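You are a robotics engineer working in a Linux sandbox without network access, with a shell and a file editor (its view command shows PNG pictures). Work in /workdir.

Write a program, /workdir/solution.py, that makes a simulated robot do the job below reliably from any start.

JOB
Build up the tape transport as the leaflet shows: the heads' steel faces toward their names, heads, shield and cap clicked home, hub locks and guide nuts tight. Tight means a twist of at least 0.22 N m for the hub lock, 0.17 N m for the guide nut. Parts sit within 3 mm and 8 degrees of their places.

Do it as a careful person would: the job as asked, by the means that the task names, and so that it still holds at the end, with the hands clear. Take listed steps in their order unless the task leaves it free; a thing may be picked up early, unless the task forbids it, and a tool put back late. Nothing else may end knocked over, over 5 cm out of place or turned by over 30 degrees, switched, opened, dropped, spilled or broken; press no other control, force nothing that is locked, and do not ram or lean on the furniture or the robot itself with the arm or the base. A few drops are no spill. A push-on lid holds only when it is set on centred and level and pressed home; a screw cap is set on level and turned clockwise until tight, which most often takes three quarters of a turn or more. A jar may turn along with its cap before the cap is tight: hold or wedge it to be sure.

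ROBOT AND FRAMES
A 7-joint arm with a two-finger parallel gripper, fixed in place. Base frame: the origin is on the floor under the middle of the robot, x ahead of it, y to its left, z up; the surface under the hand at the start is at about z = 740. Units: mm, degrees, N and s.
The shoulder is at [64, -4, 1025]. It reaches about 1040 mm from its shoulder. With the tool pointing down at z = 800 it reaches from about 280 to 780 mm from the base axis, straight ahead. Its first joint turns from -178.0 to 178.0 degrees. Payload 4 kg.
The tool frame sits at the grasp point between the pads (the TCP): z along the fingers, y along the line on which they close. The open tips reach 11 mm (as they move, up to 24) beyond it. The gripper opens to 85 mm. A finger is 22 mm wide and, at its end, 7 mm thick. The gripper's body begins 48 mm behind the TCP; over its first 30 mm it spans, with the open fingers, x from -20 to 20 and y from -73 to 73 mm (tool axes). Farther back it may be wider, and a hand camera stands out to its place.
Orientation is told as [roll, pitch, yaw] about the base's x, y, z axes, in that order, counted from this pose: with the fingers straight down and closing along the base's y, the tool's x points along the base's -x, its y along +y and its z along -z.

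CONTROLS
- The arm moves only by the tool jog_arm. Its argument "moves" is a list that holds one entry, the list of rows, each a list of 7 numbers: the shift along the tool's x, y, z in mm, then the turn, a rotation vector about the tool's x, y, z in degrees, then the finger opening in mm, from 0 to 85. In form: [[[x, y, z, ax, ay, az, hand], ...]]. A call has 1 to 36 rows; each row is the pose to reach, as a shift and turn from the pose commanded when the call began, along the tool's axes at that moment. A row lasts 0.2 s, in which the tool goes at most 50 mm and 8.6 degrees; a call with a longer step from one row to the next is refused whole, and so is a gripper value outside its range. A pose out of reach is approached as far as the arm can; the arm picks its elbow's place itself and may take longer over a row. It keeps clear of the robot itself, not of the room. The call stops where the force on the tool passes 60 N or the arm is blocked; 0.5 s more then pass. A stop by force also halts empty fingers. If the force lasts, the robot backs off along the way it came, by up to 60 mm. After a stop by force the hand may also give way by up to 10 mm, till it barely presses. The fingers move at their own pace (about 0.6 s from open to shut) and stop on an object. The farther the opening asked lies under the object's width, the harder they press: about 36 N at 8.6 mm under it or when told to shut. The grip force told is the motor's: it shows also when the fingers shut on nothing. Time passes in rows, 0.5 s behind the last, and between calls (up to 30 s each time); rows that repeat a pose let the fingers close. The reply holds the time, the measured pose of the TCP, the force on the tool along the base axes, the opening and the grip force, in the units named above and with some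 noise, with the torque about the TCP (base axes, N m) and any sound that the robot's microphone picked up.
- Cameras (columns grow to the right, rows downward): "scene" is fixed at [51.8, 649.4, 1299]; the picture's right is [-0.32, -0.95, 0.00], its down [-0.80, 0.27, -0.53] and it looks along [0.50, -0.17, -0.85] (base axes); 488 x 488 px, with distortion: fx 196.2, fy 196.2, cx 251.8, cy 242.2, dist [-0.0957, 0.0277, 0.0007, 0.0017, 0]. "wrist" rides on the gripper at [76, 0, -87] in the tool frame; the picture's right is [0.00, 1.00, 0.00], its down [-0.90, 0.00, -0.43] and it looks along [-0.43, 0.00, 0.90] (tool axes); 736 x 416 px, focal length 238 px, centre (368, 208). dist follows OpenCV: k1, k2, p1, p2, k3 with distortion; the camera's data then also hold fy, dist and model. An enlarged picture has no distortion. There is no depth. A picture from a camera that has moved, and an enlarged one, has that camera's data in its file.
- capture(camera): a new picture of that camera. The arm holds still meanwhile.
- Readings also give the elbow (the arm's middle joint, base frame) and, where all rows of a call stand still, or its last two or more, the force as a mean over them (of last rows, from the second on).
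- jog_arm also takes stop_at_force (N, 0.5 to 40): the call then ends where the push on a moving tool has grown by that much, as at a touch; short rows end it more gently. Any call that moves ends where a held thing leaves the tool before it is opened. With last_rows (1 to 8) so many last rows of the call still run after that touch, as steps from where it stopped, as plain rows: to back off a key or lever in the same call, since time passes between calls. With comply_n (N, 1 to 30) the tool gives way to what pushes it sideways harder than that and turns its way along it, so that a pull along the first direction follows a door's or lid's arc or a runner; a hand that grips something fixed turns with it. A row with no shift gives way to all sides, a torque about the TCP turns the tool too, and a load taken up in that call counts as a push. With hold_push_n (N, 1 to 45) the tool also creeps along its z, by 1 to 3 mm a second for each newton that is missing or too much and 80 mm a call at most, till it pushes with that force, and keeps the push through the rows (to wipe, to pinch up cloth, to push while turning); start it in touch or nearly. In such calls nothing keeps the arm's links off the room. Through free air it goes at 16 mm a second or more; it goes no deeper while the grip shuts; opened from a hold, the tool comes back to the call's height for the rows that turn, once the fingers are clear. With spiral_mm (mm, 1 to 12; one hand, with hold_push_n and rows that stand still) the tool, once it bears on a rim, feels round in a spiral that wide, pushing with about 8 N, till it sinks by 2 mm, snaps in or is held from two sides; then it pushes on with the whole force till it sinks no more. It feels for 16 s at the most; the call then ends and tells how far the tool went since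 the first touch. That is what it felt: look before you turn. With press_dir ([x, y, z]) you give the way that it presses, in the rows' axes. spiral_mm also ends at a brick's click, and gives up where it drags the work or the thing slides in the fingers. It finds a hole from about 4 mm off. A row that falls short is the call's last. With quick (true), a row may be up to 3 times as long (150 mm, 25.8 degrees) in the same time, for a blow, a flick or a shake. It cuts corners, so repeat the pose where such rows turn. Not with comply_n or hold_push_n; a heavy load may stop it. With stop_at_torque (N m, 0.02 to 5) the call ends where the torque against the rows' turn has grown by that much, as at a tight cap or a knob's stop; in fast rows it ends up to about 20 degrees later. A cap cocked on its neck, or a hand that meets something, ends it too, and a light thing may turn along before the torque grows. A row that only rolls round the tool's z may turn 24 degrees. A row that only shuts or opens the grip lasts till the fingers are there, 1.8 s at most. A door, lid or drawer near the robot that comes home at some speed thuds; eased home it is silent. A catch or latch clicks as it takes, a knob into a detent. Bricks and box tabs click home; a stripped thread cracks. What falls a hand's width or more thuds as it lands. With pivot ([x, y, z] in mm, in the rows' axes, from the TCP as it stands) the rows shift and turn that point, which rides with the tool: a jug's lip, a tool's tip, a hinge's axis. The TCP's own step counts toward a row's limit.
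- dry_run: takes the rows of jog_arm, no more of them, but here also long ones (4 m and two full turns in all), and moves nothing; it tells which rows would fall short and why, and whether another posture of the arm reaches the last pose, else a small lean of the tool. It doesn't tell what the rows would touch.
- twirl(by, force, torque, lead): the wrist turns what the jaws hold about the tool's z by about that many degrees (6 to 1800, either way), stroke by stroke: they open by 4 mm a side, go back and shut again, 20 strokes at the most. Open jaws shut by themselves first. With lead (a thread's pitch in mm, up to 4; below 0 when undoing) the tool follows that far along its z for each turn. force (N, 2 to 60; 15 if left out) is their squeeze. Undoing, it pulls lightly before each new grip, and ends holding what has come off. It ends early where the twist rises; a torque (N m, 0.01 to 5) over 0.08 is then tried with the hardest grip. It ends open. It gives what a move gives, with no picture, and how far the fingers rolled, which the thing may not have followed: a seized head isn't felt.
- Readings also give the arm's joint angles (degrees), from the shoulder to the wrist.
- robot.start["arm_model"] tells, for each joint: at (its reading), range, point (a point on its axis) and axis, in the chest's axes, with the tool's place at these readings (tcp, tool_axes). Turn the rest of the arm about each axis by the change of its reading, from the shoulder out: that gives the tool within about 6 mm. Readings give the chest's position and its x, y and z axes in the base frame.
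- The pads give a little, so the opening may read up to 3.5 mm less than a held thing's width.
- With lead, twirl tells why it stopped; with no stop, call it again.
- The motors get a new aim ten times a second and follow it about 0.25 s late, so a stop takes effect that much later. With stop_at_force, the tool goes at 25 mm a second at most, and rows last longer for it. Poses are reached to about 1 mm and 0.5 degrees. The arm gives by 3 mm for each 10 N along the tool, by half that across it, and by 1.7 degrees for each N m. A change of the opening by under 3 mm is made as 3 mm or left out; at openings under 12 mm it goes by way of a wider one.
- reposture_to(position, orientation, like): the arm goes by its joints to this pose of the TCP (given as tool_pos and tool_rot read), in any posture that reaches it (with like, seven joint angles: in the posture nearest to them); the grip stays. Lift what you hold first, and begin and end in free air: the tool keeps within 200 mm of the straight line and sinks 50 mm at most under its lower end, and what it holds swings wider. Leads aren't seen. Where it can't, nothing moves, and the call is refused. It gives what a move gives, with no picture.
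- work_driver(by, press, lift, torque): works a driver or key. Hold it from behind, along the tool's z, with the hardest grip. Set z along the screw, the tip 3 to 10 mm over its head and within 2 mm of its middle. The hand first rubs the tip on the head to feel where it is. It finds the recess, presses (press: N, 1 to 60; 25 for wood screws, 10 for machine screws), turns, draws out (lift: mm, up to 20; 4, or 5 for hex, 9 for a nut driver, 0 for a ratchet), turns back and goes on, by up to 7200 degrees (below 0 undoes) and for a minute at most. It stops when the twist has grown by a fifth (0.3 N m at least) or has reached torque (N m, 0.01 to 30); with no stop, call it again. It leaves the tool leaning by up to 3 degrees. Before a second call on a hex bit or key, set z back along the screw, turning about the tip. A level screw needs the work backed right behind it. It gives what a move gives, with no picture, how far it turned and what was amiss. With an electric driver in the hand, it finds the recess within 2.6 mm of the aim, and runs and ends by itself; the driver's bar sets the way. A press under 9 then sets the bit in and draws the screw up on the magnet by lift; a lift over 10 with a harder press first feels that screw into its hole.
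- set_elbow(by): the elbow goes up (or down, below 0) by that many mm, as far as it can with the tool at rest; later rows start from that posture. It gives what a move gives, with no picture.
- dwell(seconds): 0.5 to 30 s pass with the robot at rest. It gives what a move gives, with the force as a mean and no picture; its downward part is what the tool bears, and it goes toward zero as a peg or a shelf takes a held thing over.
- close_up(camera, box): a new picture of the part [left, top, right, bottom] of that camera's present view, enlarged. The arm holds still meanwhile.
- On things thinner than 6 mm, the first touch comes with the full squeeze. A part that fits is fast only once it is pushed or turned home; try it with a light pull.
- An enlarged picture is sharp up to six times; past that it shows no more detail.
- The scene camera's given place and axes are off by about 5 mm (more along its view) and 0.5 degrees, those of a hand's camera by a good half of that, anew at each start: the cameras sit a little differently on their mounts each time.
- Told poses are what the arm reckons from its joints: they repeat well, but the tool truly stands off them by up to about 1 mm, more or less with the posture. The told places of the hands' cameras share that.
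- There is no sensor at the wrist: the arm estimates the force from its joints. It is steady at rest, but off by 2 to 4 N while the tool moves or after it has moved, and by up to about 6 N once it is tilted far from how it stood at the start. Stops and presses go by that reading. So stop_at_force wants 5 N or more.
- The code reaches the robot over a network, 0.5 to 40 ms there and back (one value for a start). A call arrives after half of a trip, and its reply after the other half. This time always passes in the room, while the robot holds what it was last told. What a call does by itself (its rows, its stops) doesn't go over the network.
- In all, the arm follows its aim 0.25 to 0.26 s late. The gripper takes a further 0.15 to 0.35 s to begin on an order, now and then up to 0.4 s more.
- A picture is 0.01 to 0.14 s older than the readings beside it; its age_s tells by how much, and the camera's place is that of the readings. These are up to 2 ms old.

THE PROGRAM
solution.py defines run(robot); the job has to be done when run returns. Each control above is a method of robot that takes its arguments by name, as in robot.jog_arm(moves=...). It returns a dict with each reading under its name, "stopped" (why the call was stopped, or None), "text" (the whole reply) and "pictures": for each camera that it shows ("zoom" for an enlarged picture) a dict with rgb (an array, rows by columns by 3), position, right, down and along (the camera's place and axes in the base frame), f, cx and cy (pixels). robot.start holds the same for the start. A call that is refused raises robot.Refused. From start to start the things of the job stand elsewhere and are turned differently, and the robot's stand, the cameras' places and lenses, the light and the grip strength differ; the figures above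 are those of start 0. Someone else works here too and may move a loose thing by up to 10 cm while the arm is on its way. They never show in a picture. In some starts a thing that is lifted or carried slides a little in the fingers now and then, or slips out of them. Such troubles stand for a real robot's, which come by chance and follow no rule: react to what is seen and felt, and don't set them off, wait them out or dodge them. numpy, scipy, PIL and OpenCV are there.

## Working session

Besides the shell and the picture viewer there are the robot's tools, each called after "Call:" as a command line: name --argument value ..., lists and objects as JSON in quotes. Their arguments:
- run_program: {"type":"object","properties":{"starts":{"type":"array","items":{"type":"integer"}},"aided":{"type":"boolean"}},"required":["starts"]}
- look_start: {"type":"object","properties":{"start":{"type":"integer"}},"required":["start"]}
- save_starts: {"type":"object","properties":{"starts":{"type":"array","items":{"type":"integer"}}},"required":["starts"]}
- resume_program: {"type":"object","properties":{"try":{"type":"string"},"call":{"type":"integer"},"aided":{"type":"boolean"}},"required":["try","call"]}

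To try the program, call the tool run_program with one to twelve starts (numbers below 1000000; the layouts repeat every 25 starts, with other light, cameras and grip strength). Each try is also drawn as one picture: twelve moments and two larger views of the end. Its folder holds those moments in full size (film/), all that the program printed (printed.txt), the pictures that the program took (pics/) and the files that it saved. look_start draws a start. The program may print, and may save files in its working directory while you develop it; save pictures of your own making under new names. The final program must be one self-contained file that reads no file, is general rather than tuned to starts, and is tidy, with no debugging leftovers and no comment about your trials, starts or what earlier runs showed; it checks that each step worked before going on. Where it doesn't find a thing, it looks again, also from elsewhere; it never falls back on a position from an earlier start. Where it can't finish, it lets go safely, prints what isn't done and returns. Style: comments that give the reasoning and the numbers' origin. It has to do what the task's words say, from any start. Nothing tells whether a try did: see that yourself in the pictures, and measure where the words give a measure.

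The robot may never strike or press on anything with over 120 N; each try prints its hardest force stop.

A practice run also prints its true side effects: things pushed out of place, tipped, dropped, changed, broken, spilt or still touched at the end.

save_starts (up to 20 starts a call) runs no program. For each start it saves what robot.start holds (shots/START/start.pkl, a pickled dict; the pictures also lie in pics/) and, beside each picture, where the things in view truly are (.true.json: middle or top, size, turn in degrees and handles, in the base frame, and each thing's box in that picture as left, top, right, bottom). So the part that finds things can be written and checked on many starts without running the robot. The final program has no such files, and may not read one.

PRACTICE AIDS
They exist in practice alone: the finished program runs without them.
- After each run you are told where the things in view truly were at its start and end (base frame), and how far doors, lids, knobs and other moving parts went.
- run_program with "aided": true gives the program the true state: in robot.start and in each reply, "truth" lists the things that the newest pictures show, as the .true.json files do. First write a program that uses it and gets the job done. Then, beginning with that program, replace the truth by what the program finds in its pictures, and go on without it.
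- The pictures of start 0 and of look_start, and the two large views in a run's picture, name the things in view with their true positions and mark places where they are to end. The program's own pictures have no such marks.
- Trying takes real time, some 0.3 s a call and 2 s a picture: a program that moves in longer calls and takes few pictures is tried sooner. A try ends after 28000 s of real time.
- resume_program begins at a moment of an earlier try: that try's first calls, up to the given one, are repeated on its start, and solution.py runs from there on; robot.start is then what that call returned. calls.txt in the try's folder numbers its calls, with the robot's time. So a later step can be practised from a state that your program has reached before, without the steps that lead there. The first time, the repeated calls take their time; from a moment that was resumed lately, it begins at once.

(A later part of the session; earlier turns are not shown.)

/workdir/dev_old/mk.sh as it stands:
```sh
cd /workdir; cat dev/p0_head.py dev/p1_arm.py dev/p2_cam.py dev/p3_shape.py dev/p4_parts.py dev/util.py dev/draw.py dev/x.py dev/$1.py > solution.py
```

```bash
cd /workdir; ls; ls dev; wc -l dev/p*.py; cat dev/mk.sh; cat dev/p0_head.py; cat dev/p1_arm.py
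```

```text
dev
dev_old
pics
runs
shots
solution.py
start0
view
base.py
bundle.py
deck0.py
deckfit.pkl
decks.pkl
draw.py
e1.py
e2.py
e3.py
e4.py
e5.py
k.py
lib0.py
m.py
mat0.py
mats.pkl
mk.sh
mont.py
mount3.pkl
p0_head.py
p1_arm.py
p2_cam.py
p3_shape.py
p4_parts.py
p5_find.py
p6_world.py
p7_look.py
p8_plan.py
rect.py
t.py
t2.py
things0.pkl
things12.pkl
things13.pkl
things16.pkl
things19.pkl
things2.pkl
things5.pkl
things7.pkl
things9.pkl
tr.py
tstock.py
util.py
x.py
   69 dev/p0_head.py
  137 dev/p1_arm.py
   95 dev/p2_cam.py
  256 dev/p3_shape.py
  183 dev/p4_parts.py
  204 dev/p5_find.py
   49 dev/p6_world.py
  165 dev/p7_look.py
  130 dev/p8_plan.py
 1288 total
cd /workdir; cat dev/p[0-9]_*.py dev/$1.py > solution.py
"""Builds up the tape transport with one arm and its wrist camera."""
import functools
import itertools
import math

import cv2
import numpy as np
from scipy import sparse
from scipy.spatial.transform import Rotation

X, Y, UP = np.eye(3)
FLIP = np.diag([-1.0, 1.0, -1.0])        # tool axes at roll = pitch = yaw = 0


def unit(v):
    v = np.asarray(v, float)
    return v / np.maximum(np.linalg.norm(v, axis=-1, keepdims=True), 1e-12)


def turn(axis, degrees):
    return Rotation.from_rotvec(unit(axis) * math.radians(degrees)).as_matrix()


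def swing(a, b):
    """The shortest rotation that takes direction a to direction b."""
    axis = np.cross(a, b)
    if np.linalg.norm(axis) < 1e-9:
        axis = np.cross(a, np.eye(3)[np.argmin(np.abs(a))])
    return turn(axis, angle(a, b))


def angle(a, b):
    return math.degrees(math.acos(np.clip(unit(a) @ unit(b), -1, 1)))


def heading(degrees):
    return np.array([math.cos(math.radians(degrees)), math.sin(math.radians(degrees)), 0.0])


def frame(R=np.eye(3), p=(0, 0, 0)):
    """A pose, or an array of poses, from rotations and places."""
    T = np.zeros(np.broadcast_shapes(np.shape(R)[:-2], np.shape(p)[:-1]) + (4, 4))
    T[..., :3, :3], T[..., :3, 3], T[..., 3, 3] = R, p, 1
    return T


def shift(x=0.0, y=0.0, z=0.0):
    return frame(p=(x, y, z))


def inv(T):
    return frame(T[:3, :3].T, -T[:3, :3].T @ T[:3, 3])


def apply(T, points):
    return np.asarray(points, float) @ T[:3, :3].T + T[:3, 3]


def twist(v):
    """A small motion: three shifts in mm, then a rotation vector in radians."""
    return frame(Rotation.from_rotvec(v[3:]).as_matrix(), v[:3])


def apart(A, B):
    """Distance (mm) and angle (degrees) between two poses."""
    cos = (np.trace(A[:3, :3].T @ B[:3, :3]) - 1) / 2
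    return np.linalg.norm(A[:3, 3] - B[:3, 3]), math.degrees(math.acos(np.clip(cos, -1, 1)))


class Setback(Exception):
    """A step did not go as planned; the hand is made free and the step is begun again."""


def spins(axis, degrees):
    return Rotation.from_rotvec(np.outer(np.radians(degrees), axis)).as_matrix()


class Kinematics:
    """The arm with its elbow up, as a ball shoulder, a hinge and a ball wrist: right to about 1 cm."""

    def __init__(self, start):
        model = start["arm_model"]
        points = np.array(model["point"]) + start["chest position"]
        tcp = np.array(model["tcp"]) + start["chest position"]
        self.shoulder = np.array([points[0, 0], points[0, 1], points[1, 2]])
        self.upper = np.linalg.norm(points[3] - points[1])
        self.fore = np.linalg.norm(points[5] - points[3])
        self.hand = np.linalg.norm(tcp - points[5])

    def wrist(self, T):
        """The wrist's middle, counted from the shoulder."""
        return T[..., :3, 3] - self.hand * T[..., :3, 2] - self.shoulder

    def spare(self, T):
        return self.upper + self.fore - np.linalg.norm(self.wrist(T), axis=-1)

    def joints(self, T):
        """Joint angles for tool poses (n, 4, 4)."""
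        x, y, z = self.wrist(T).T
        a, b, d = self.upper, self.fore, np.sqrt(x * x + y * y + z * z)
        q1 = np.degrees(np.arctan2(y, x))
        q2 = np.degrees(np.arctan2(np.hypot(x, y), z) - np.arccos(np.clip((a * a + d * d - b * b) / (2 * a * d), -1, 1)))
        q4 = np.degrees(np.arccos(np.clip((d * d - a * a - b * b) / (2 * a * b), -1, 1)))
        W = (spins(UP, q1) @ spins(Y, q2 + q4)).transpose(0, 2, 1) @ T[:, :3, :3] * (-1, -1, 1)
        side = np.where(W[:, 0, 2] < -0.5 * np.hypot(W[:, 0, 2], W[:, 1, 2]), -1, 1)      # keeps joint 5 within 120
        q5 = -np.arctan2(side * W[:, 1, 2], side * W[:, 0, 2])
        q6 = side * np.arccos(np.clip(W[:, 2, 2], -1, 1))
        q7 = -np.arctan2(side * W[:, 2, 1], -side * W[:, 2, 0])
        return np.c_[q1, q2, 0 * q1, q4, np.degrees(np.c_[q5, q6, q7])]

    def poses(self, q):
        upper = spins(UP, q[:, 0]) @ spins(Y, q[:, 1])
        fore = upper @ spins(Y, q[:, 3])
        R = fore @ spins(UP, -q[:, 4]) @ spins(Y, q[:, 5]) @ spins(UP, -q[:, 6]) * (-1, -1, 1)
        return frame(R, self.shoulder + self.upper * upper[:, :, 2] + self.fore * fore[:, :, 2] + self.hand * R[:, :, 2])

    def strain(self, T):
        """A cost for each pose that grows toward the joints' ends, full stretch and a straight wrist."""
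        q = np.abs(self.joints(T))
        reach = np.hypot(*self.wrist(T)[:, :2].T)
        shares = np.c_[(60 - self.spare(T)) / 48, (260 - reach) / 80, (q[:, 3] - 125) / 15, (q[:, 4] - 80) / 38,
                       (q[:, 5] - 95) / 17, (30 - q[:, 5]) / 20, (q[:, 6] - 100) / 62].clip(0)
        return np.where(shares.max(1) > 1, np.inf, (shares ** 2).sum(1) + (q[:, 6] / 300) ** 2)


def line(A, B, step=40.0):
    """Poses from A to B in rows of at most `step` mm and 7 degrees."""
    gap, turned = apart(A, B)
    n = math.ceil(max(gap / step, turned / 7, 1e-6))
    share = np.arange(1, n + 1)[:, None] / n
    spin = Rotation.from_matrix(A[:3, :3].T @ B[:3, :3]).as_rotvec()
    return list(frame(A[:3, :3] @ Rotation.from_rotvec(share * spin).as_matrix(), A[:3, 3] + share * (B - A)[:3, 3]))


def paced(path):
    """Rows along a finely sampled path, with a gentle start and stop."""
    length = np.cumsum([0] + [max(np.divide(apart(A, B), (43, 7.6))) for A, B in zip(path, path[1:])])
    n = math.ceil(length[-1] + 1.9)
    speed = np.minimum(1, 0.35 * np.minimum(np.arange(1, n + 1), np.arange(n, 0, -1)))
    marks = np.cumsum(speed) / speed.sum() * length[-1]
    return [path[i] for i in np.searchsorted(length, marks[:-1])] + [path[-1]]


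class Arm:
    """Sends the tool through poses, which are 4 x 4 frames in the base frame.

    Rows count from the pose last commanded (`aim`), which friction in the joints leaves some
    tenths of a millimetre from the measured one (`pose`).
    """

    def __init__(self, robot):
        self.robot = robot
        self.kin = Kinematics(robot.start)
        self.opening = 85.0
        self.note(robot.start)

    def note(self, reply, aim=None):
        self.reply, self.width = reply, reply["grip_width"]
        R = Rotation.from_euler("xyz", reply["tool_rot"], degrees=True).as_matrix() @ FLIP
        self.pose = frame(R, reply["tool_pos"])
        self.aim = self.pose if aim is None or reply["stopped"] or "out of reach" in reply["text"] else aim
        return reply

    def follow(self, path, opening=None, **options):
        """Runs the rows; tells whether all of them ran."""
        self.opening = self.opening if opening is None else min(opening, 85.0)
        for first in range(0, len(path), 36):
            steps = inv(self.aim) @ np.array(path[first:first + 36])
            rows = np.c_[steps[:, :3, 3], Rotation.from_matrix(steps[:, :3, :3]).as_rotvec(degrees=True),
                         np.full(len(steps), self.opening)]
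            self.note(self.robot.jog_arm(moves=[rows.tolist()], **options), self.aim @ steps[-1])
            if self.aim is self.pose:
                return False
        return True

    def move(self, T, step=40.0, opening=None, **options):
        return self.follow(line(self.aim, T, step), opening, **options)

    def grip(self, opening):
        self.follow([self.aim], opening)

    def raised(self, T, rise):
        """A pose lifted, and drawn in where that would take it out of reach."""
        T = shift(z=rise) @ T
        return frame(p=-unit(self.kin.wrist(T) * (1, 1, 0)) * max(0, 15 - self.kin.spare(T))) @ T if rise else T

    def route(self, T, rise, drop):
        """Up, over by the joints' shortest way, which rolls the wrist the right way round, and down."""
        A, B = self.raised(self.aim, rise), self.raised(T, drop)
        qa, qb = self.kin.joints(np.array([A, B]))
        over = self.kin.poses(np.linspace(qa, qb, math.ceil(np.abs(qb - qa).sum() * 3) + 2))
        return [self.aim, *line(self.aim, A, 2)], list(over[1:-1]), [B, *line(B, T, 2)]

    def lift_elbow(self):
        """Rolling the tool swings the elbow aside bit by bit; this brings it back to the top."""
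        if abs(self.reply["joint angles"][2]) > 32:
            aim = self.aim
            self.note(self.robot.set_elbow(by=300))
            self.move(aim)

    def reposture(self, T):
        rpy = Rotation.from_matrix(T[:3, :3] @ FLIP).as_euler("xyz", degrees=True)
        self.note(self.robot.reposture_to(position=T[:3, 3].tolist(), orientation=rpy.tolist(),
                                          like=self.kin.joints(T[None])[0].tolist()), T)
```

```bash
cd /workdir; cat dev/p2_cam.py; cat dev/p3_shape.py
```

```text
# The colours of the things: middle and half width of the hue (degrees), and the least saturation.
HUES = {"red": (-2, 15, 0.28), "orange": (21, 12, 0.36), "wood": (28, 14, 0.22), "brass": (51, 21, 0.26),
        "green": (138, 40, 0.08), "blue": (220, 22, 0.14)}


def ramp(value, none, full):
    return np.clip((value - none) / (full - none), 0, 1)


class View:
    """A picture with its camera; `pose` takes camera axes (right, down, along) to the base frame."""

    def __init__(self, picture, mount=np.eye(4), white=np.ones(3)):
        self.rgb = picture["rgb"]
        self.f, self.fy = picture["f"], picture.get("fy", picture["f"])
        self.centre = np.array([picture["cx"], picture["cy"]], float)
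        self.dist = picture.get("dist")
        axes = Rotation.from_matrix(np.c_[picture["right"], picture["down"], picture["along"]]).as_matrix()
        self.told = frame(axes, picture["position"])
        self.pose = self.told @ mount
        self.white = white
        self.covers = []            # bodies in front of the scene, as (shape, pose)
        self.cached = self.tints = None

    def gradients(self):
        """Colour gradients, evened out between light and shade, and the size of their grain."""
        if self.cached is None:
            image = cv2.GaussianBlur(self.rgb.astype(np.float32), (0, 0), 0.8)
            level = cv2.GaussianBlur(image.mean(2), (0, 0), 6)[..., None]
            gain = 1 / (8 * np.sqrt(level + 20) * 10)
            gx, gy = (cv2.Sobel(image, cv2.CV_32F, *d) * gain for d in ((1, 0), (0, 1)))
            grain = np.median(np.linalg.norm(gx[::3, ::3], axis=2))
            self.cached = gx, gy, max(1.2 * grain, 0.006)
        return self.cached

    def project(self, points):
        local = apply(inv(self.pose), points)
        xy = local[..., :2] / np.maximum(local[..., 2:], 1.0)
        if self.dist is not None:
            k1, k2, p1, p2, k3 = self.dist
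            x, y = xy[..., 0], xy[..., 1]
            r2 = x * x + y * y
            gain = 1 + r2 * (k1 + r2 * (k2 + r2 * k3))
            xy = np.stack([x * gain + 2 * p1 * x * y + p2 * (r2 + 2 * x * x),
                           y * gain + 2 * p2 * x * y + p1 * (r2 + 2 * y * y)], -1)
        return xy * [self.f, self.fy] + self.centre - 0.5

    def ray(self, pixels):
        xy = (np.asarray(pixels, float) + 0.5 - self.centre) / [self.f, self.fy]
        return unit(np.concatenate([xy, np.ones_like(xy[..., :1])], -1) @ self.pose[:3, :3].T)

    def inside(self, pixels, margin=1):
        h, w = self.rgb.shape[:2]
        return ((pixels >= margin) & (pixels <= np.array([w, h]) - 1 - margin)).all(-1)

    def sees(self, points, covers=()):
        """Whether points lie in the picture with none of the covers in front of them."""
        eye = self.pose[:3, 3]
        seen = self.inside(self.project(points), 3) & ((points - eye) @ self.pose[:3, 2] > 30)
        for shape, pose in (*self.covers, *covers):
            local, origin = apply(inv(pose), points[seen]), apply(inv(pose), eye)
            near = np.linalg.norm(np.cross(unit(local - origin), shape.middle - origin), axis=-1) < shape.size
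            if near.any():
                near[near] = shape.hides(local[near], origin)
                seen[seen] = ~near
        return seen

    def plan(self, image, points):
        """An image of the picture's size, laid onto a grid of points (rows, columns, 3)."""
        pixels = self.project(points).astype(np.float32)
        row, column = points.shape[0] // 2, points.shape[1] // 2
        stride = np.linalg.norm(pixels[row, column] - pixels[row, column - 1])
        if stride > 1.2:
            image = cv2.GaussianBlur(image, (0, 0), min(0.4 * stride, 5))
        return cv2.remap(image, pixels, None, cv2.INTER_LINEAR, borderMode=cv2.BORDER_REPLICATE)

    def tint(self, name):
        """How well each pixel suits a colour, from 0 to 1; `white` takes the cast out first."""
        if self.tints is None:
            image = cv2.GaussianBlur(self.rgb.astype(np.float32), (0, 0), 1.0) / self.white.astype(np.float32)
            hue, value = cv2.cvtColor(image, cv2.COLOR_RGB2HSV)[..., 0], image.max(2)
            chroma = value - image.min(2)
            small = cv2.resize(value, None, fx=0.1, fy=0.1, interpolation=cv2.INTER_AREA).clip(0, 255)
            level = cv2.resize(cv2.medianBlur(small.astype(np.uint8), 31), value.shape[::-1]) + np.float32(5)
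            rich = chroma / (value + 15)
            self.tints = {key: np.exp(-(((hue - middle + 180) % 360 - 180) / width) ** 4) * ramp(rich, low, low + 0.14)
                          for key, (middle, width, low) in HUES.items()}
            self.tints["black"] = ramp(value / level, 0.85, 0.55) * ramp(chroma / level, 0.16, 0.08)
            self.tints["steel"] = ramp(rich, 0.28, 0.18)           # mirrors the room: dark or bright
            self.tints["pale"] = self.tints["steel"] * ramp(value / level, 0.7, 1.05)
            self.tints["brass"] = np.maximum(self.tints["brass"], ramp(value - chroma / 2, 195, 220))    # or glare
            self.tints["bright"] = ramp(rich, 0.45, 0.3) * ramp(value / np.percentile(level, 20), 1.2, 1.6)
        return self.tints[name]


class Shape:
    """A body made of upright cylinders and boxes, with the edges that a camera sees on it.

    rounds: (x, y, radius, z0, z1); boxes: (x0, x1, y0, y1, z0, z1); rings (x, y, radius, z) and
    panels (x0, x1, y0, y1, z) are outlines drawn on its level faces: holes and printing.
    Plain boxes take up room but show no edges. Tints name the colours of the rounds, then the boxes.
    """

    def __init__(self, rounds=(), boxes=(), rings=(), panels=(), plain=(), tints=(), pitch=2.0):
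        self.rounds = np.array(rounds, float).reshape(-1, 5)
        self.boxes = np.array([*boxes, *plain], float).reshape(-1, 6)
        self.tints = list(tints)
        self.pitch = pitch
        pieces = []

        def ring(x, y, r, z):
            a = np.linspace(0, 2 * np.pi, max(12, round(2 * np.pi * r / pitch)), endpoint=False) + 0.1
            pieces.append(np.c_[x + r * np.cos(a), y + r * np.sin(a), z + 0 * a, -np.sin(a), np.cos(a), 0 * a])

        def line(a, b):
            a, b = np.array(a, float), np.array(b, float)
            n = max(3, round(np.linalg.norm(b - a) / pitch))
            pieces.append(np.c_[a + np.outer((np.arange(n) + 1) / (n + 1), b - a), np.tile(unit(b - a), (n, 1))])

        def panel(x0, x1, y0, y1, z):
            corners = [(x0, y0, z), (x1, y0, z), (x1, y1, z), (x0, y1, z)]
            for i in range(4):
                line(corners[i - 1], corners[i])

        for x, y, r, z0, z1 in self.rounds:
            ring(x, y, r, z0)
            ring(x, y, r, z1)
        for x0, x1, y0, y1, z0, z1 in boxes:
            panel(x0, x1, y0, y1, z0)
            panel(x0, x1, y0, y1, z1)
            for x, y in itertools.product((x0, x1), (y0, y1)):
                line((x, y, z0), (x, y, z1))
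        for item in rings:
            ring(*item)
        for item in panels:
            panel(*item)
        self.fixed = np.vstack(pieces)
        self.walls = np.array([(x, y, r, z, side) for x, y, r, z0, z1 in self.rounds for side in (-1, 1)
                               for z in np.linspace(z0, z1, max(2, round((z1 - z0) / pitch)) + 2)[1:-1]])
        self.skin = self.patches()
        self.points = np.vstack([self.fixed[::2, :3], self.skin[:, :3]])
        self.middle = (self.points.min(0) + self.points.max(0)) / 2
        self.size = np.linalg.norm(self.points - self.middle, axis=1).max()

    def patches(self):
        """Small patches of the surface, as rows of place, normal, area and the solid's number."""
        def cells(low, high):
            n = int(np.clip((high - low) / (2.5 * self.pitch), 2, 16))
            return low + (np.arange(n) + 0.5) * (high - low) / n

        rows = []
        for number, (x, y, r, z0, z1) in enumerate(self.rounds):
            around, heights, radii = cells(0, 2 * np.pi * r) / r, cells(z0, z1), cells(0.35 * r, r)
            for c, s in zip(np.cos(around), np.sin(around)):
                rows += [(x + r * c, y + r * s, z, c, s, 0, 2 * np.pi * r * (z1 - z0) / len(around) / len(heights), number)
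                         for z in heights]
                rows += [(x + d * c, y + d * s, z, 0, 0, up, 2 * np.pi * d * 0.65 * r / len(around) / len(radii), number)
                         for d in radii for z, up in ((z0, -1), (z1, 1))]
        for number, box in enumerate(self.boxes, len(self.rounds)):
            spans = box.reshape(3, 2)
            for axis, side in itertools.product(range(3), (0, 1)):
                places = list(itertools.product(*(spans[i, side:side + 1] if i == axis else cells(*spans[i])
                                                  for i in range(3))))
                area = np.prod(np.delete(np.diff(spans), axis)) / len(places)
                rows += [(*p, *np.eye(3)[axis] * (2 * side - 1), area, number) for p in places]
        rows = np.array(rows)
        return rows[self.distance(rows[:, :3] + 0.2 * rows[:, 3:6]) > 0]

    def distance(self, points):
        """How far points (in the body's frame) lie outside the body; below 0 inside."""
        x, y, z = np.moveaxis(points, -1, 0)
        gaps = [(np.maximum(x0 - x, x - x1), np.maximum(y0 - y, y - y1), np.maximum(z0 - z, z - z1))
                for x0, x1, y0, y1, z0, z1 in self.boxes]
        gaps += [(np.hypot(x - cx, y - cy) - r, np.maximum(z0 - z, z - z1)) for cx, cy, r, z0, z1 in self.rounds]
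        return np.min([np.sqrt(sum(np.maximum(g, 0) ** 2 for g in gap)) + np.minimum(np.max(gap, 0), 0)
                       for gap in gaps], 0)

    def entry(self, points, way, shrink=0.0):
        """At what share of `way` rays from the points enter the body (its own frame); inf for a miss."""
        way = np.where(np.abs(way) < 1e-9, 1e-9, way)
        spans = []
        for box in self.boxes:
            a, b = (box[0::2] + shrink - points) / way, (box[1::2] - shrink - points) / way
            spans.append((np.minimum(a, b).max(-1), np.maximum(a, b).min(-1)))
        flat = (way[..., :2] ** 2).sum(-1)
        for x, y, r, z0, z1 in self.rounds:
            off = points[..., :2] - (x, y)
            mid = -(off * way[..., :2]).sum(-1) / flat
            half = np.sqrt(np.maximum(mid ** 2 - ((off ** 2).sum(-1) - (r - shrink) ** 2) / flat, 0))
            a, b = (z0 + shrink - points[..., 2]) / way[..., 2], (z1 - shrink - points[..., 2]) / way[..., 2]
            spans.append((np.maximum(mid - half, np.minimum(a, b)), np.minimum(mid + half, np.maximum(a, b))))
        return np.min([np.where((enter < leave) & (leave > 0), enter, np.inf) for enter, leave in spans], 0)

    def hides(self, points, eye):
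        """Whether the body stands between each point and the eye (both in its own frame)."""
        return self.entry(points, eye - points, shrink=0.1) < 1

    def edges(self, eyes, every=1):
        """Edge points, their directions and whether they show, for eyes (n, 3) in the body's frame."""
        items = np.broadcast_to(self.fixed, (len(eyes),) + self.fixed.shape)
        if len(self.walls):
            x, y, r, z, side = self.walls.T
            dx, dy = eyes[:, :1] - x, eyes[:, 1:2] - y
            a = np.arctan2(dy, dx) + side * np.arccos(np.minimum(r / np.maximum(np.hypot(dx, dy), 1e-6), 1))
            sides = np.stack([x + r * np.cos(a), y + r * np.sin(a), z + 0 * a, 0 * a, 0 * a, 1 + 0 * a], -1)
            items = np.concatenate([items, sides], 1)
        points, directions = items[:, ::every, :3], items[:, ::every, 3:]
        sight = unit(eyes[:, None] - points)
        end_on = np.abs((sight * directions).sum(-1)) > 0.96
        return points, directions, ~self.hides(points, eyes[:, None]) & ~end_on

    def faces(self, eyes):
        """How large each patch of the skin looks from each eye (n, 3); 0 where it is hidden."""
        points, normals = self.skin[:, :3], self.skin[:, 3:6]
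        facing = np.maximum((unit(eyes[:, None] - points) * normals).sum(-1), 0)
        return facing * self.skin[:, 6] * ~self.hides(points, eyes[:, None])


def sample(image, pixels):
    flat = np.ascontiguousarray(pixels, np.float32).reshape(-1, pixels.shape[-2], 2)
    out = cv2.remap(image, flat, None, cv2.INTER_LINEAR, borderMode=cv2.BORDER_REPLICATE)
    return out.reshape(pixels.shape[:-1] + image.shape[2:])


def match_edges(shape, pose, view, reach, covers=()):
    """Looks up to `reach` mm to both sides of each of the model's edges for the picture's edge.

    Returns the points (base frame), their normals in the picture, the offsets found (px), the
    clearness of each (0 to 1), the scale (px per mm) and the points' numbers in the model.
    """
    eye = view.pose[:3, 3]
    points, directions, shown = (a[0] for a in shape.edges(apply(inv(pose), eye[None])))
    points, directions = apply(pose, points), directions @ pose[:3, :3].T
    pixels = view.project(points)
    depth = (points - eye) @ view.pose[:3, 2]
    shown = shown.copy()
    shown[shown] = view.sees(points[shown], covers)
    index = np.flatnonzero(shown)
    if not len(index):
        return None
    points, pixels, scale = points[index], pixels[index], view.f / depth[index]
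    along = unit(view.project(points + 0.1 * directions[index]) - pixels)
    normal = along[:, ::-1] * (1, -1)
    span = np.maximum(reach * scale, 1.5)
    n = int(min(span.max(), 40) * 2) + 2
    steps = np.arange(-n, n + 1) * 0.5
    gx, gy, noise = view.gradients()
    energy = 0
    for slide in (-1.5, 0.0, 1.5):
        spots = (pixels + slide * along)[:, None] + steps[:, None] * normal[:, None]
        energy = energy + np.stack([sample(gx, spots), sample(gy, spots)], -1) / 3
    across = np.linalg.norm((energy * normal[:, None, None]).sum(-1), axis=-1)
    lengthwise = np.linalg.norm((energy * along[:, None, None]).sum(-1), axis=-1)
    left, mid, right = across[:, :-2], across[:, 1:-1], across[:, 2:]
    strength = np.maximum(mid - 1.5 * lengthwise[:, 1:-1] - noise, 0) * ((mid >= left) & (mid > right))
    clear = strength / (strength + 2 * noise)
    near = np.exp(-(steps[1:-1] / span[:, None]) ** 2) * (np.abs(steps[1:-1]) <= span[:, None])
    pick = (np.arange(len(index)), np.argmax(clear * strength ** 0.25 * near, 1))
    bend = np.minimum(left[pick] - 2 * mid[pick] + right[pick], -1e-6)
    offset = steps[1:-1][pick[1]] + 0.25 * np.clip((left[pick] - right[pick]) / bend, -1, 1)
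    return points, normal, offset, clear[pick] * (near[pick] > 0), scale, index


def pixel_jacobian(view, points, normal, about):
    """How far each point moves along its normal (px) for a twist of the points about a frame."""
    local = apply(inv(view.pose), points)
    z = local[:, 2:]
    pull = view.f / z * np.c_[normal, -(normal * local[:, :2]).sum(1, keepdims=True) / z]
    pull = pull @ view.pose[:3, :3].T @ about[:3, :3]
    return np.c_[pull, np.cross(apply(inv(about), points), pull)]


def edge_weights(offset, clear, scale, reach):
    width = np.maximum(0.5 * reach * scale, 0.7)
    return clear ** 2 / (1 + (offset / width) ** 2) ** 2 / (0.3 + 0.1 * scale) ** 2


def fit_pose(shape, pose, views, reaches=(3, 2, 1.2, 0.8, 0.5), covers=(), anchor=None):
    """Moves the model until its edges lie on those of the pictures.

    anchor = (pose, frame, spreads): what is known beforehand, as six spreads (mm, radians) along
    and about that frame's axes.
    """
    for reach in np.repeat(reaches, 2):
        H, g = np.diag([0.3] * 3 + [60.0] * 3), np.zeros(6)
        for view in views:
            found = match_edges(shape, pose, view, reach, covers)
            if found is not None:
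                points, normal, offset, clear, scale, _ = found
                J = pixel_jacobian(view, points, normal, pose)
                weight = edge_weights(offset, clear, scale, reach)
                H += J.T @ (J * weight[:, None])
                g += J.T @ (weight * offset)
        if anchor is not None:
            known, axes, spreads = anchor
            turned = Rotation.from_matrix(known[:3, :3] @ pose[:3, :3].T).as_rotvec()
            A = np.kron(np.eye(2), axes[:3, :3].T @ pose[:3, :3]) / np.array(spreads)[:, None]
            miss = np.r_[(known[:3, 3] - pose[:3, 3]) @ axes[:3, :3], turned @ axes[:3, :3]] / spreads
            H += A.T @ A
            g += A.T @ miss
        pose = pose @ twist(np.linalg.solve(H, g))
    return pose


def edge_support(shape, pose, views, covers=(), slack=0.6):
    """How well the pictures bear out the model's edges, from 0 to 1.

    The worst direction counts half, so that one long straight edge doesn't pass for a thing.
    """
    scores, counts = [], []
    for view in views:
        found = match_edges(shape, pose, view, 1.5 * slack, covers)
        if found is not None:
            _, normal, offset, clear, scale, _ = found
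            marks = clear * np.exp(-(offset / np.maximum(slack * scale, 1.0)) ** 2)
            facing = (normal @ np.array([heading(a)[:2] for a in range(0, 180, 30)]).T) ** 2
            scores.append((marks.mean() + (marks @ facing / (facing.sum(0) + 0.5)).min()) / 2)
            counts.append(len(marks))
    return np.average(scores, weights=counts) if sum(counts) > 0.15 * len(shape.fixed) else 0.0


def fit_mount(shape, pose, views, mount, reaches, height=None):
    """Finds how the camera sits on its mount, together with the pose of the body that all views show.

    Each view may be off a little by itself, as the arm truly stands up to 1 mm from where it reckons.
    Views from above tell little of the camera's place along its axis; the body's `height` settles that.
    """
    slack = np.zeros((len(views), 6))
    firmness = np.tile(30 / np.repeat([0.3, 0.001], 3) ** 2, len(views))
    for reach in np.repeat(reaches, 2):
        H = np.diag(np.r_[np.tile([0.3] * 3 + [60.0] * 3, 2), firmness])
        g = np.r_[np.zeros(12), -firmness * slack.ravel()]
        if height is not None:
            H[2, 2] += 1500
            g[2] += 1500 * (height - pose[2, 3])
        for i, view in enumerate(views):
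            view.pose = view.told @ twist(slack[i]) @ mount
            found = match_edges(shape, pose, view, reach)
            if found is not None:
                points, normal, offset, clear, scale, _ = found
                camera = -pixel_jacobian(view, points, normal, view.pose)
                J = np.zeros((len(points), len(g)))
                J[:, np.r_[:12, 12 + 6 * i:18 + 6 * i]] = np.c_[pixel_jacobian(view, points, normal, pose), camera, camera]
                weight = edge_weights(offset, clear, scale, reach)
                H += J.T @ (J * weight[:, None])
                g += J.T @ (weight * offset)
        step = np.linalg.solve(H, g).reshape(-1, 6)
        pose, mount, slack = pose @ twist(step[0]), mount @ twist(step[1]), slack + step[2:]
    return pose, mount
```

```bash
cd /workdir; cat dev/p4_parts.py
```

```text
# All sizes were measured with the wrist camera. Outlines lie a little inside the chamfered edges.
TABLE_TOP, MAT_TOP, DECK_TOP = 740.0, 748.0, 788.3
TABLE_FRONT = -200         # the table's near edge, from the middle of the mat

# The deck's frame lies on its top, x along the long side, the heads' names toward -y.
SPINDLES = [(-100, 66), (100, 66)]
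GUIDES = [(-148, -50), (148, -50)]
SOCKETS = [(-52, -30), (-10, -30), (32, -30)]
SHIELD_POSTS = [(-80, -30), (60, -30)]
PIN = (82, -94)
SLOTS = [(-60, 0), (0, 0), (60, 0)]


class Kind:
    """A sort of thing: its shape and colour, the attitudes that the search tries, and how it is held.

    grips: (frame, half width, half height, thickness) of each pair of faces that the pads may
    close on, along the frame's y; on a round part the pads touch along a line, which has no width.
    alike: the turns that leave it looking the same.
    """

    def __init__(self, name, shape, attitudes=(), tint=None, grips=(), alike=(np.eye(4),)):
        self.name, self.shape, self.attitudes, self.tint = name, shape, np.array(attitudes), tint
        self.grips, self.alike = grips, np.array(alike)
        self.round = not len(shape.boxes)
        self.sure = 0.38 if shape.size > 35 else 0.58 if self.round else 0.48      # scores that look-alikes stay under


def leanings(tilts):
    """Rotations that lean the upright by these angles, in directions about 14 degrees apart."""
    return [turn(heading(way), tilt) for tilt in tilts
            for way in np.linspace(0, 360, max(1, round(26 * math.sin(math.radians(tilt)))), endpoint=False)]


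def spun(rests, step, around=360):
    return [turn(UP, yaw) @ rest for rest in rests for yaw in np.arange(0, around, step)]


def turned(name, tint, steps, tilts, band, thickness, bores, pitch=1.5, blind=False):
    """A round part from its steps (radius, top), starting at z = 0; the pads hold it on a band (from, to)."""
    feet = [0] + [top for _, top in steps]
    shape = Shape([(0, 0, r, foot, top) for (r, top), foot in zip(steps, feet)], tints=[tint] * len(steps),
                  rings=[(0, 0, r, z) for r in bores for z in ([0] if blind else [0, feet[-1]])], pitch=pitch)
    alike = frame(spins(UP, np.arange(0, 360, 15)))
    if len(steps) == 1 and not blind:
        alike = [*alike, *(frame(turn(X, 180), feet[-1] * UP) @ alike)]
    grips = [(shift(z=np.mean(band)), 0, np.ptp(band) / 2, thickness)]
    if len(steps) == 1:
        grips.append((frame(turn(X, 90), (0, 0, feet[-1] / 2)), 6, 6, feet[-1]))
    return Kind(name, shape, leanings(tilts), tint, grips, alike)


def head(name, tint):
    """A head's frame lies under its body, in the middle of the peg; the steel face looks along -y."""
    shape = Shape(boxes=[(-9.7, 9.7, -6.9, 10.7, 0.3, 21.5), (-5.6, 5.6, -3.15, 3.15, -6.8, 0.3),
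                         (-9.7, 9.7, -9.2, -6.9, 0.3, 21.5)], plain=[(-6.5, 6.5, -12.6, -9.2, 0.3, 21.5)],
                  tints=[tint, "brass"], pitch=1.5)
    rests = [turn(axis, 90) for axis in (X, -X, Y, -Y)] + [turn(X, 180)]
    tipped = [turn(heading(way), tilt) @ rest for rest in rests for tilt, step in ((18, 90), (36, 90))
              for way in range(0, 360, step)] + [turn(heading(way), 26) @ rest for rest in rests for way in range(45, 360, 90)]
    grips = [(frame(turn(UP, yaw), (0, -1, 11)), 4, 11, 24) for yaw in (0, 180)]
    grips += [(frame(turn(UP, yaw), (0, 1, 11)), 8, 11, 20) for yaw in (90, 270)]
    grips += [(frame(turn(X, roll), (0, 0, 7.4)), 6, 4, 29) for roll in (90, 270)]
    return Kind(name, shape, spun(rests, 10) + spun(tipped, 20), tint, grips)


DECK = Kind("deck", Shape(
    rounds=[(*p, *size) for p in SPINDLES for size in ((10.3, 0, 3), (3.9, 3, 51.2))]
    + [(*p, *size) for p in GUIDES for size in ((7.9, 0, 4), (2.9, 4, 47.3))]
    + [(*p, *size) for p in SHIELD_POSTS for size in ((5, 0, 35.4), (3, 35.4, 43.3))]
    + [(82, -68, 7.6, 0, 4), (82, -68, 3.9, 4, 27.5), (*PIN, 2.9, 5, 30.3)],
    boxes=[(-179.2, 179.2, -124.2, 124.2, -4, 0), (-68, 48, -44, -16, 0, 8), (29.7, 90.3, -101.3, -86.7, 0, 5)],
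    plain=[(-179.2, 179.2, -124.2, 124.2, -40, -4)], rings=[(*p, 49.3, 0) for p in SPINDLES],
    panels=[(x - 6.55, x + 6.55, y - 4.15, y + 4.15, 8) for x, y in SOCKETS]
    + [(x - 19.15, x + 19.15, -68.4, -56.1, 0) for x, _ in SOCKETS],
    tints=[None] * 15 + ["bright", "black"], pitch=3), spun([np.eye(3)], 3), "bright")
RACK = Kind("rack", Shape(boxes=[(-85, 85, -18, 18, 0, 10)], tints=["wood"],
                          panels=[(x - 6.6, x + 6.6, -4.15, 4.15, 10) for x, _ in SLOTS]), spun([np.eye(3)], 3, 180), "wood")
MAT = Kind("mat", Shape(boxes=[(-439.5, 439.5, -159.5, 159.5, -8, 0)], pitch=8))
LEAFLET = Kind("leaflet", Shape(boxes=[(-220, 220, -5, 300, -30, 7)], pitch=12))
LEAFLET_SLOPE = 62

ANY_TILT = (0, 13, 26, 39, 55, 72, 90)
REEL = turned("reel table", "steel", [(44.5, 6), (15.4, 20)], (0, 6, 12, 24), (6.5, 20), 32, [4.8], pitch=2)
ADAPTOR = turned("hub adaptor", "black", [(37.8, 8), (24.8, 30)], (0, 8, 16, 28, 40), (10, 30), 50, [4.7], pitch=2)
LOCK = turned("hub lock", "orange", [(16, 16)], ANY_TILT, (2, 16), 32, [4.4])
FLANGE = turned("guide flange", "steel", [(15.6, 8)], ANY_TILT, (0, 8), 32, [3.9])
SLEEVE = turned("guide sleeve", "pale", [(10.4, 15.6)], ANY_TILT, (0.5, 15.6), 21, [3.5])
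NUT = turned("guide nut", "brass", [(12.1, 13)], ANY_TILT, (1.5, 13), 24.5, [3.8])
ROLLER = turned("pinch roller", "black", [(18, 15.4)], ANY_TILT, (1, 15.4), 36, [3.5, 7.6])
CAP = turned("cap", "red", [(10.9, 11.8)], ANY_TILT + (108, 125, 141, 160, 180), (0.5, 11.8), 22, [3.6], blind=True)
SHIELD = Kind("shield", Shape(boxes=[(-80, 80, -16.9, 16.9, 0.2, 11.8)], tints=["blue"],
                              rings=[(x, 0, 3.6, z) for x in (-70, 70) for z in (0.2, 11.8)]),
              spun([turn(X, roll) for roll in (0, -15, 15, -30, 30, 90)], 3, 180), "blue",
              [(shift(z=6), 9, 6, 34)], frame(spins(UP, [0, 180])))
ERASE, RECORD, PLAY = head("erase head", "black"), head("record head", "red"), head("play head", "green")
STOCK = {RACK: 1, SHIELD: 1, REEL: 2, ADAPTOR: 2, ROLLER: 1, LOCK: 2, NUT: 2, SLEEVE: 2, FLANGE: 4, CAP: 1, RECORD: 1,
         PLAY: 1, ERASE: 1}


def reach_of(width):
    """How far the fingertips stand beyond the TCP; they swing on links of 57 mm."""
    return 24 - 57.15 * (0.996 - math.sqrt(1 - ((width / 2 - 5.2) / 57.15) ** 2))


def hand_boxes(width):
    """The two fingers from tip to knuckle, then palm, body, camera, its housings and the wrist."""
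    w, tip = width / 2, reach_of(width)
    finger = [(11, w, w + 7.5, tip - 14, tip), (11, w, w + 10, tip - 26, tip - 14), (11, w, w + 15, tip - 38, tip - 26),
              (19.5, min(w, 12), w + 32, -78, tip - 38)]
    return [(-x, x, *sorted((s * y0, s * y1)), z0, z1) for x, y0, y1, z0, z1 in finger for s in (-1, 1)] + [
        (-20, 20, -40, 40, -78, -48), (-40, 40, -43, 43, -142, -78), (40, 104, -22, 22, -125, -78),
        (-75, 90, -48, 48, -195, -140), (-48, 48, -48, 48, -355, -195)]


@functools.lru_cache(None)
def hand_shape(width):
    return Shape(boxes=hand_boxes(width)[:10], pitch=40)


@functools.lru_cache(None)
def hand_points(width):
    """Points on the hand, tips first, close enough together that no post fits between them."""
    clouds = []
    for number, box in enumerate(hand_boxes(width)):
        step = 3.7 if number < 4 else 6.5 if number < 11 else 11
        axes = [np.linspace(low, high, math.ceil((high - low) / step) + 1) for low, high in np.reshape(box, (3, 2))]
        points = np.stack(np.meshgrid(*axes), -1).reshape(-1, 3)
        clouds.append(points[((points == box[0::2]) | (points == box[1::2])).any(1)])
    return np.vstack(clouds)


@functools.lru_cache(None)
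def grasp_families(kind):
    """All ways to hold a part, as (thickness, tool poses in the part's frame, their costs), best first.

    Within a family the tool leans alike about the closing line, and differs in depth and side shift.
    The more of the held faces lies well within the pads, the lower the cost.
    """
    families = []
    for (faces, half_width, half_height, thickness), lean in itertools.product(kind.grips, np.arange(-180, 180, 7.5)):
        contact = apply(faces, [(x * half_width, 0, z * half_height) for x in (-1, 0, 1) for z in np.linspace(-0.95, 0.95, 20)])
        tip, fingers, found = reach_of(thickness), hand_points(round(thickness + 5))[:450], []
        for side, depth in itertools.product((0, -3.5, 3.5, -7, 7), np.arange(half_height - 1.6, -5, -1.25)):
            grasp = faces @ frame(turn(Y, lean) @ FLIP) @ shift(x=side, z=depth - tip)
            x, _, z = apply(inv(grasp), contact).T
            share = np.mean(ramp(np.abs(x), 10.5, 8) * ramp(tip - z, 0, 2.5))
            if share > 0.28 and kind.shape.distance(apply(grasp, fingers)).min() > 1.2:
                found.append((-2 * math.log(share) + 0.04 * abs(side), grasp))
        if found:
            costs, grasps = zip(*sorted(found, key=lambda item: item[0]))
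            families.append((thickness, np.array(grasps), costs))
    return families


class Seat:
    """Where a part goes on the deck or the rack, and how it is made fast there.

    z is the height of its underside when it is home, mouth that at which it first meets its post
    or socket. A screwed part has a torque to reach and a thread's pitch.
    """

    def __init__(self, kind, xy, z, mouth, click=False, torque=0.0, pitch=0.0, base=DECK):
        self.kind, self.pose, self.depth, self.base = kind, shift(*xy, z), mouth - z, base
        self.click, self.torque, self.pitch = click, torque, pitch


# The leaflet's steps in their order. The torques asked lie well over those needed (0.22 and 0.17 N m).
STEPS = [
    *(Seat(REEL, xy, 3, 52) for xy in SPINDLES),
    *(Seat(ADAPTOR, xy, 9, 52) for xy in SPINDLES),
    *(Seat(LOCK, xy, 39, 52, torque=0.34, pitch=3.5) for xy in SPINDLES),
    *(Seat(kind, xy, 8, 15, click=True) for kind, xy in zip((ERASE, RECORD, PLAY), SOCKETS)),
    Seat(SHIELD, np.mean(SHIELD_POSTS, 0), 36, 44, click=True),
    *(Seat(FLANGE, xy, 4, 48) for xy in GUIDES),
    *(Seat(SLEEVE, xy, 12, 48) for xy in GUIDES),
    *(Seat(FLANGE, xy, 28, 48) for xy in GUIDES),
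    *(Seat(NUT, xy, 36, 48, torque=0.27, pitch=3.5) for xy in GUIDES),
    Seat(ROLLER, PIN, 5, 31),
    Seat(CAP, PIN, 21, 31, click=True),
]
```

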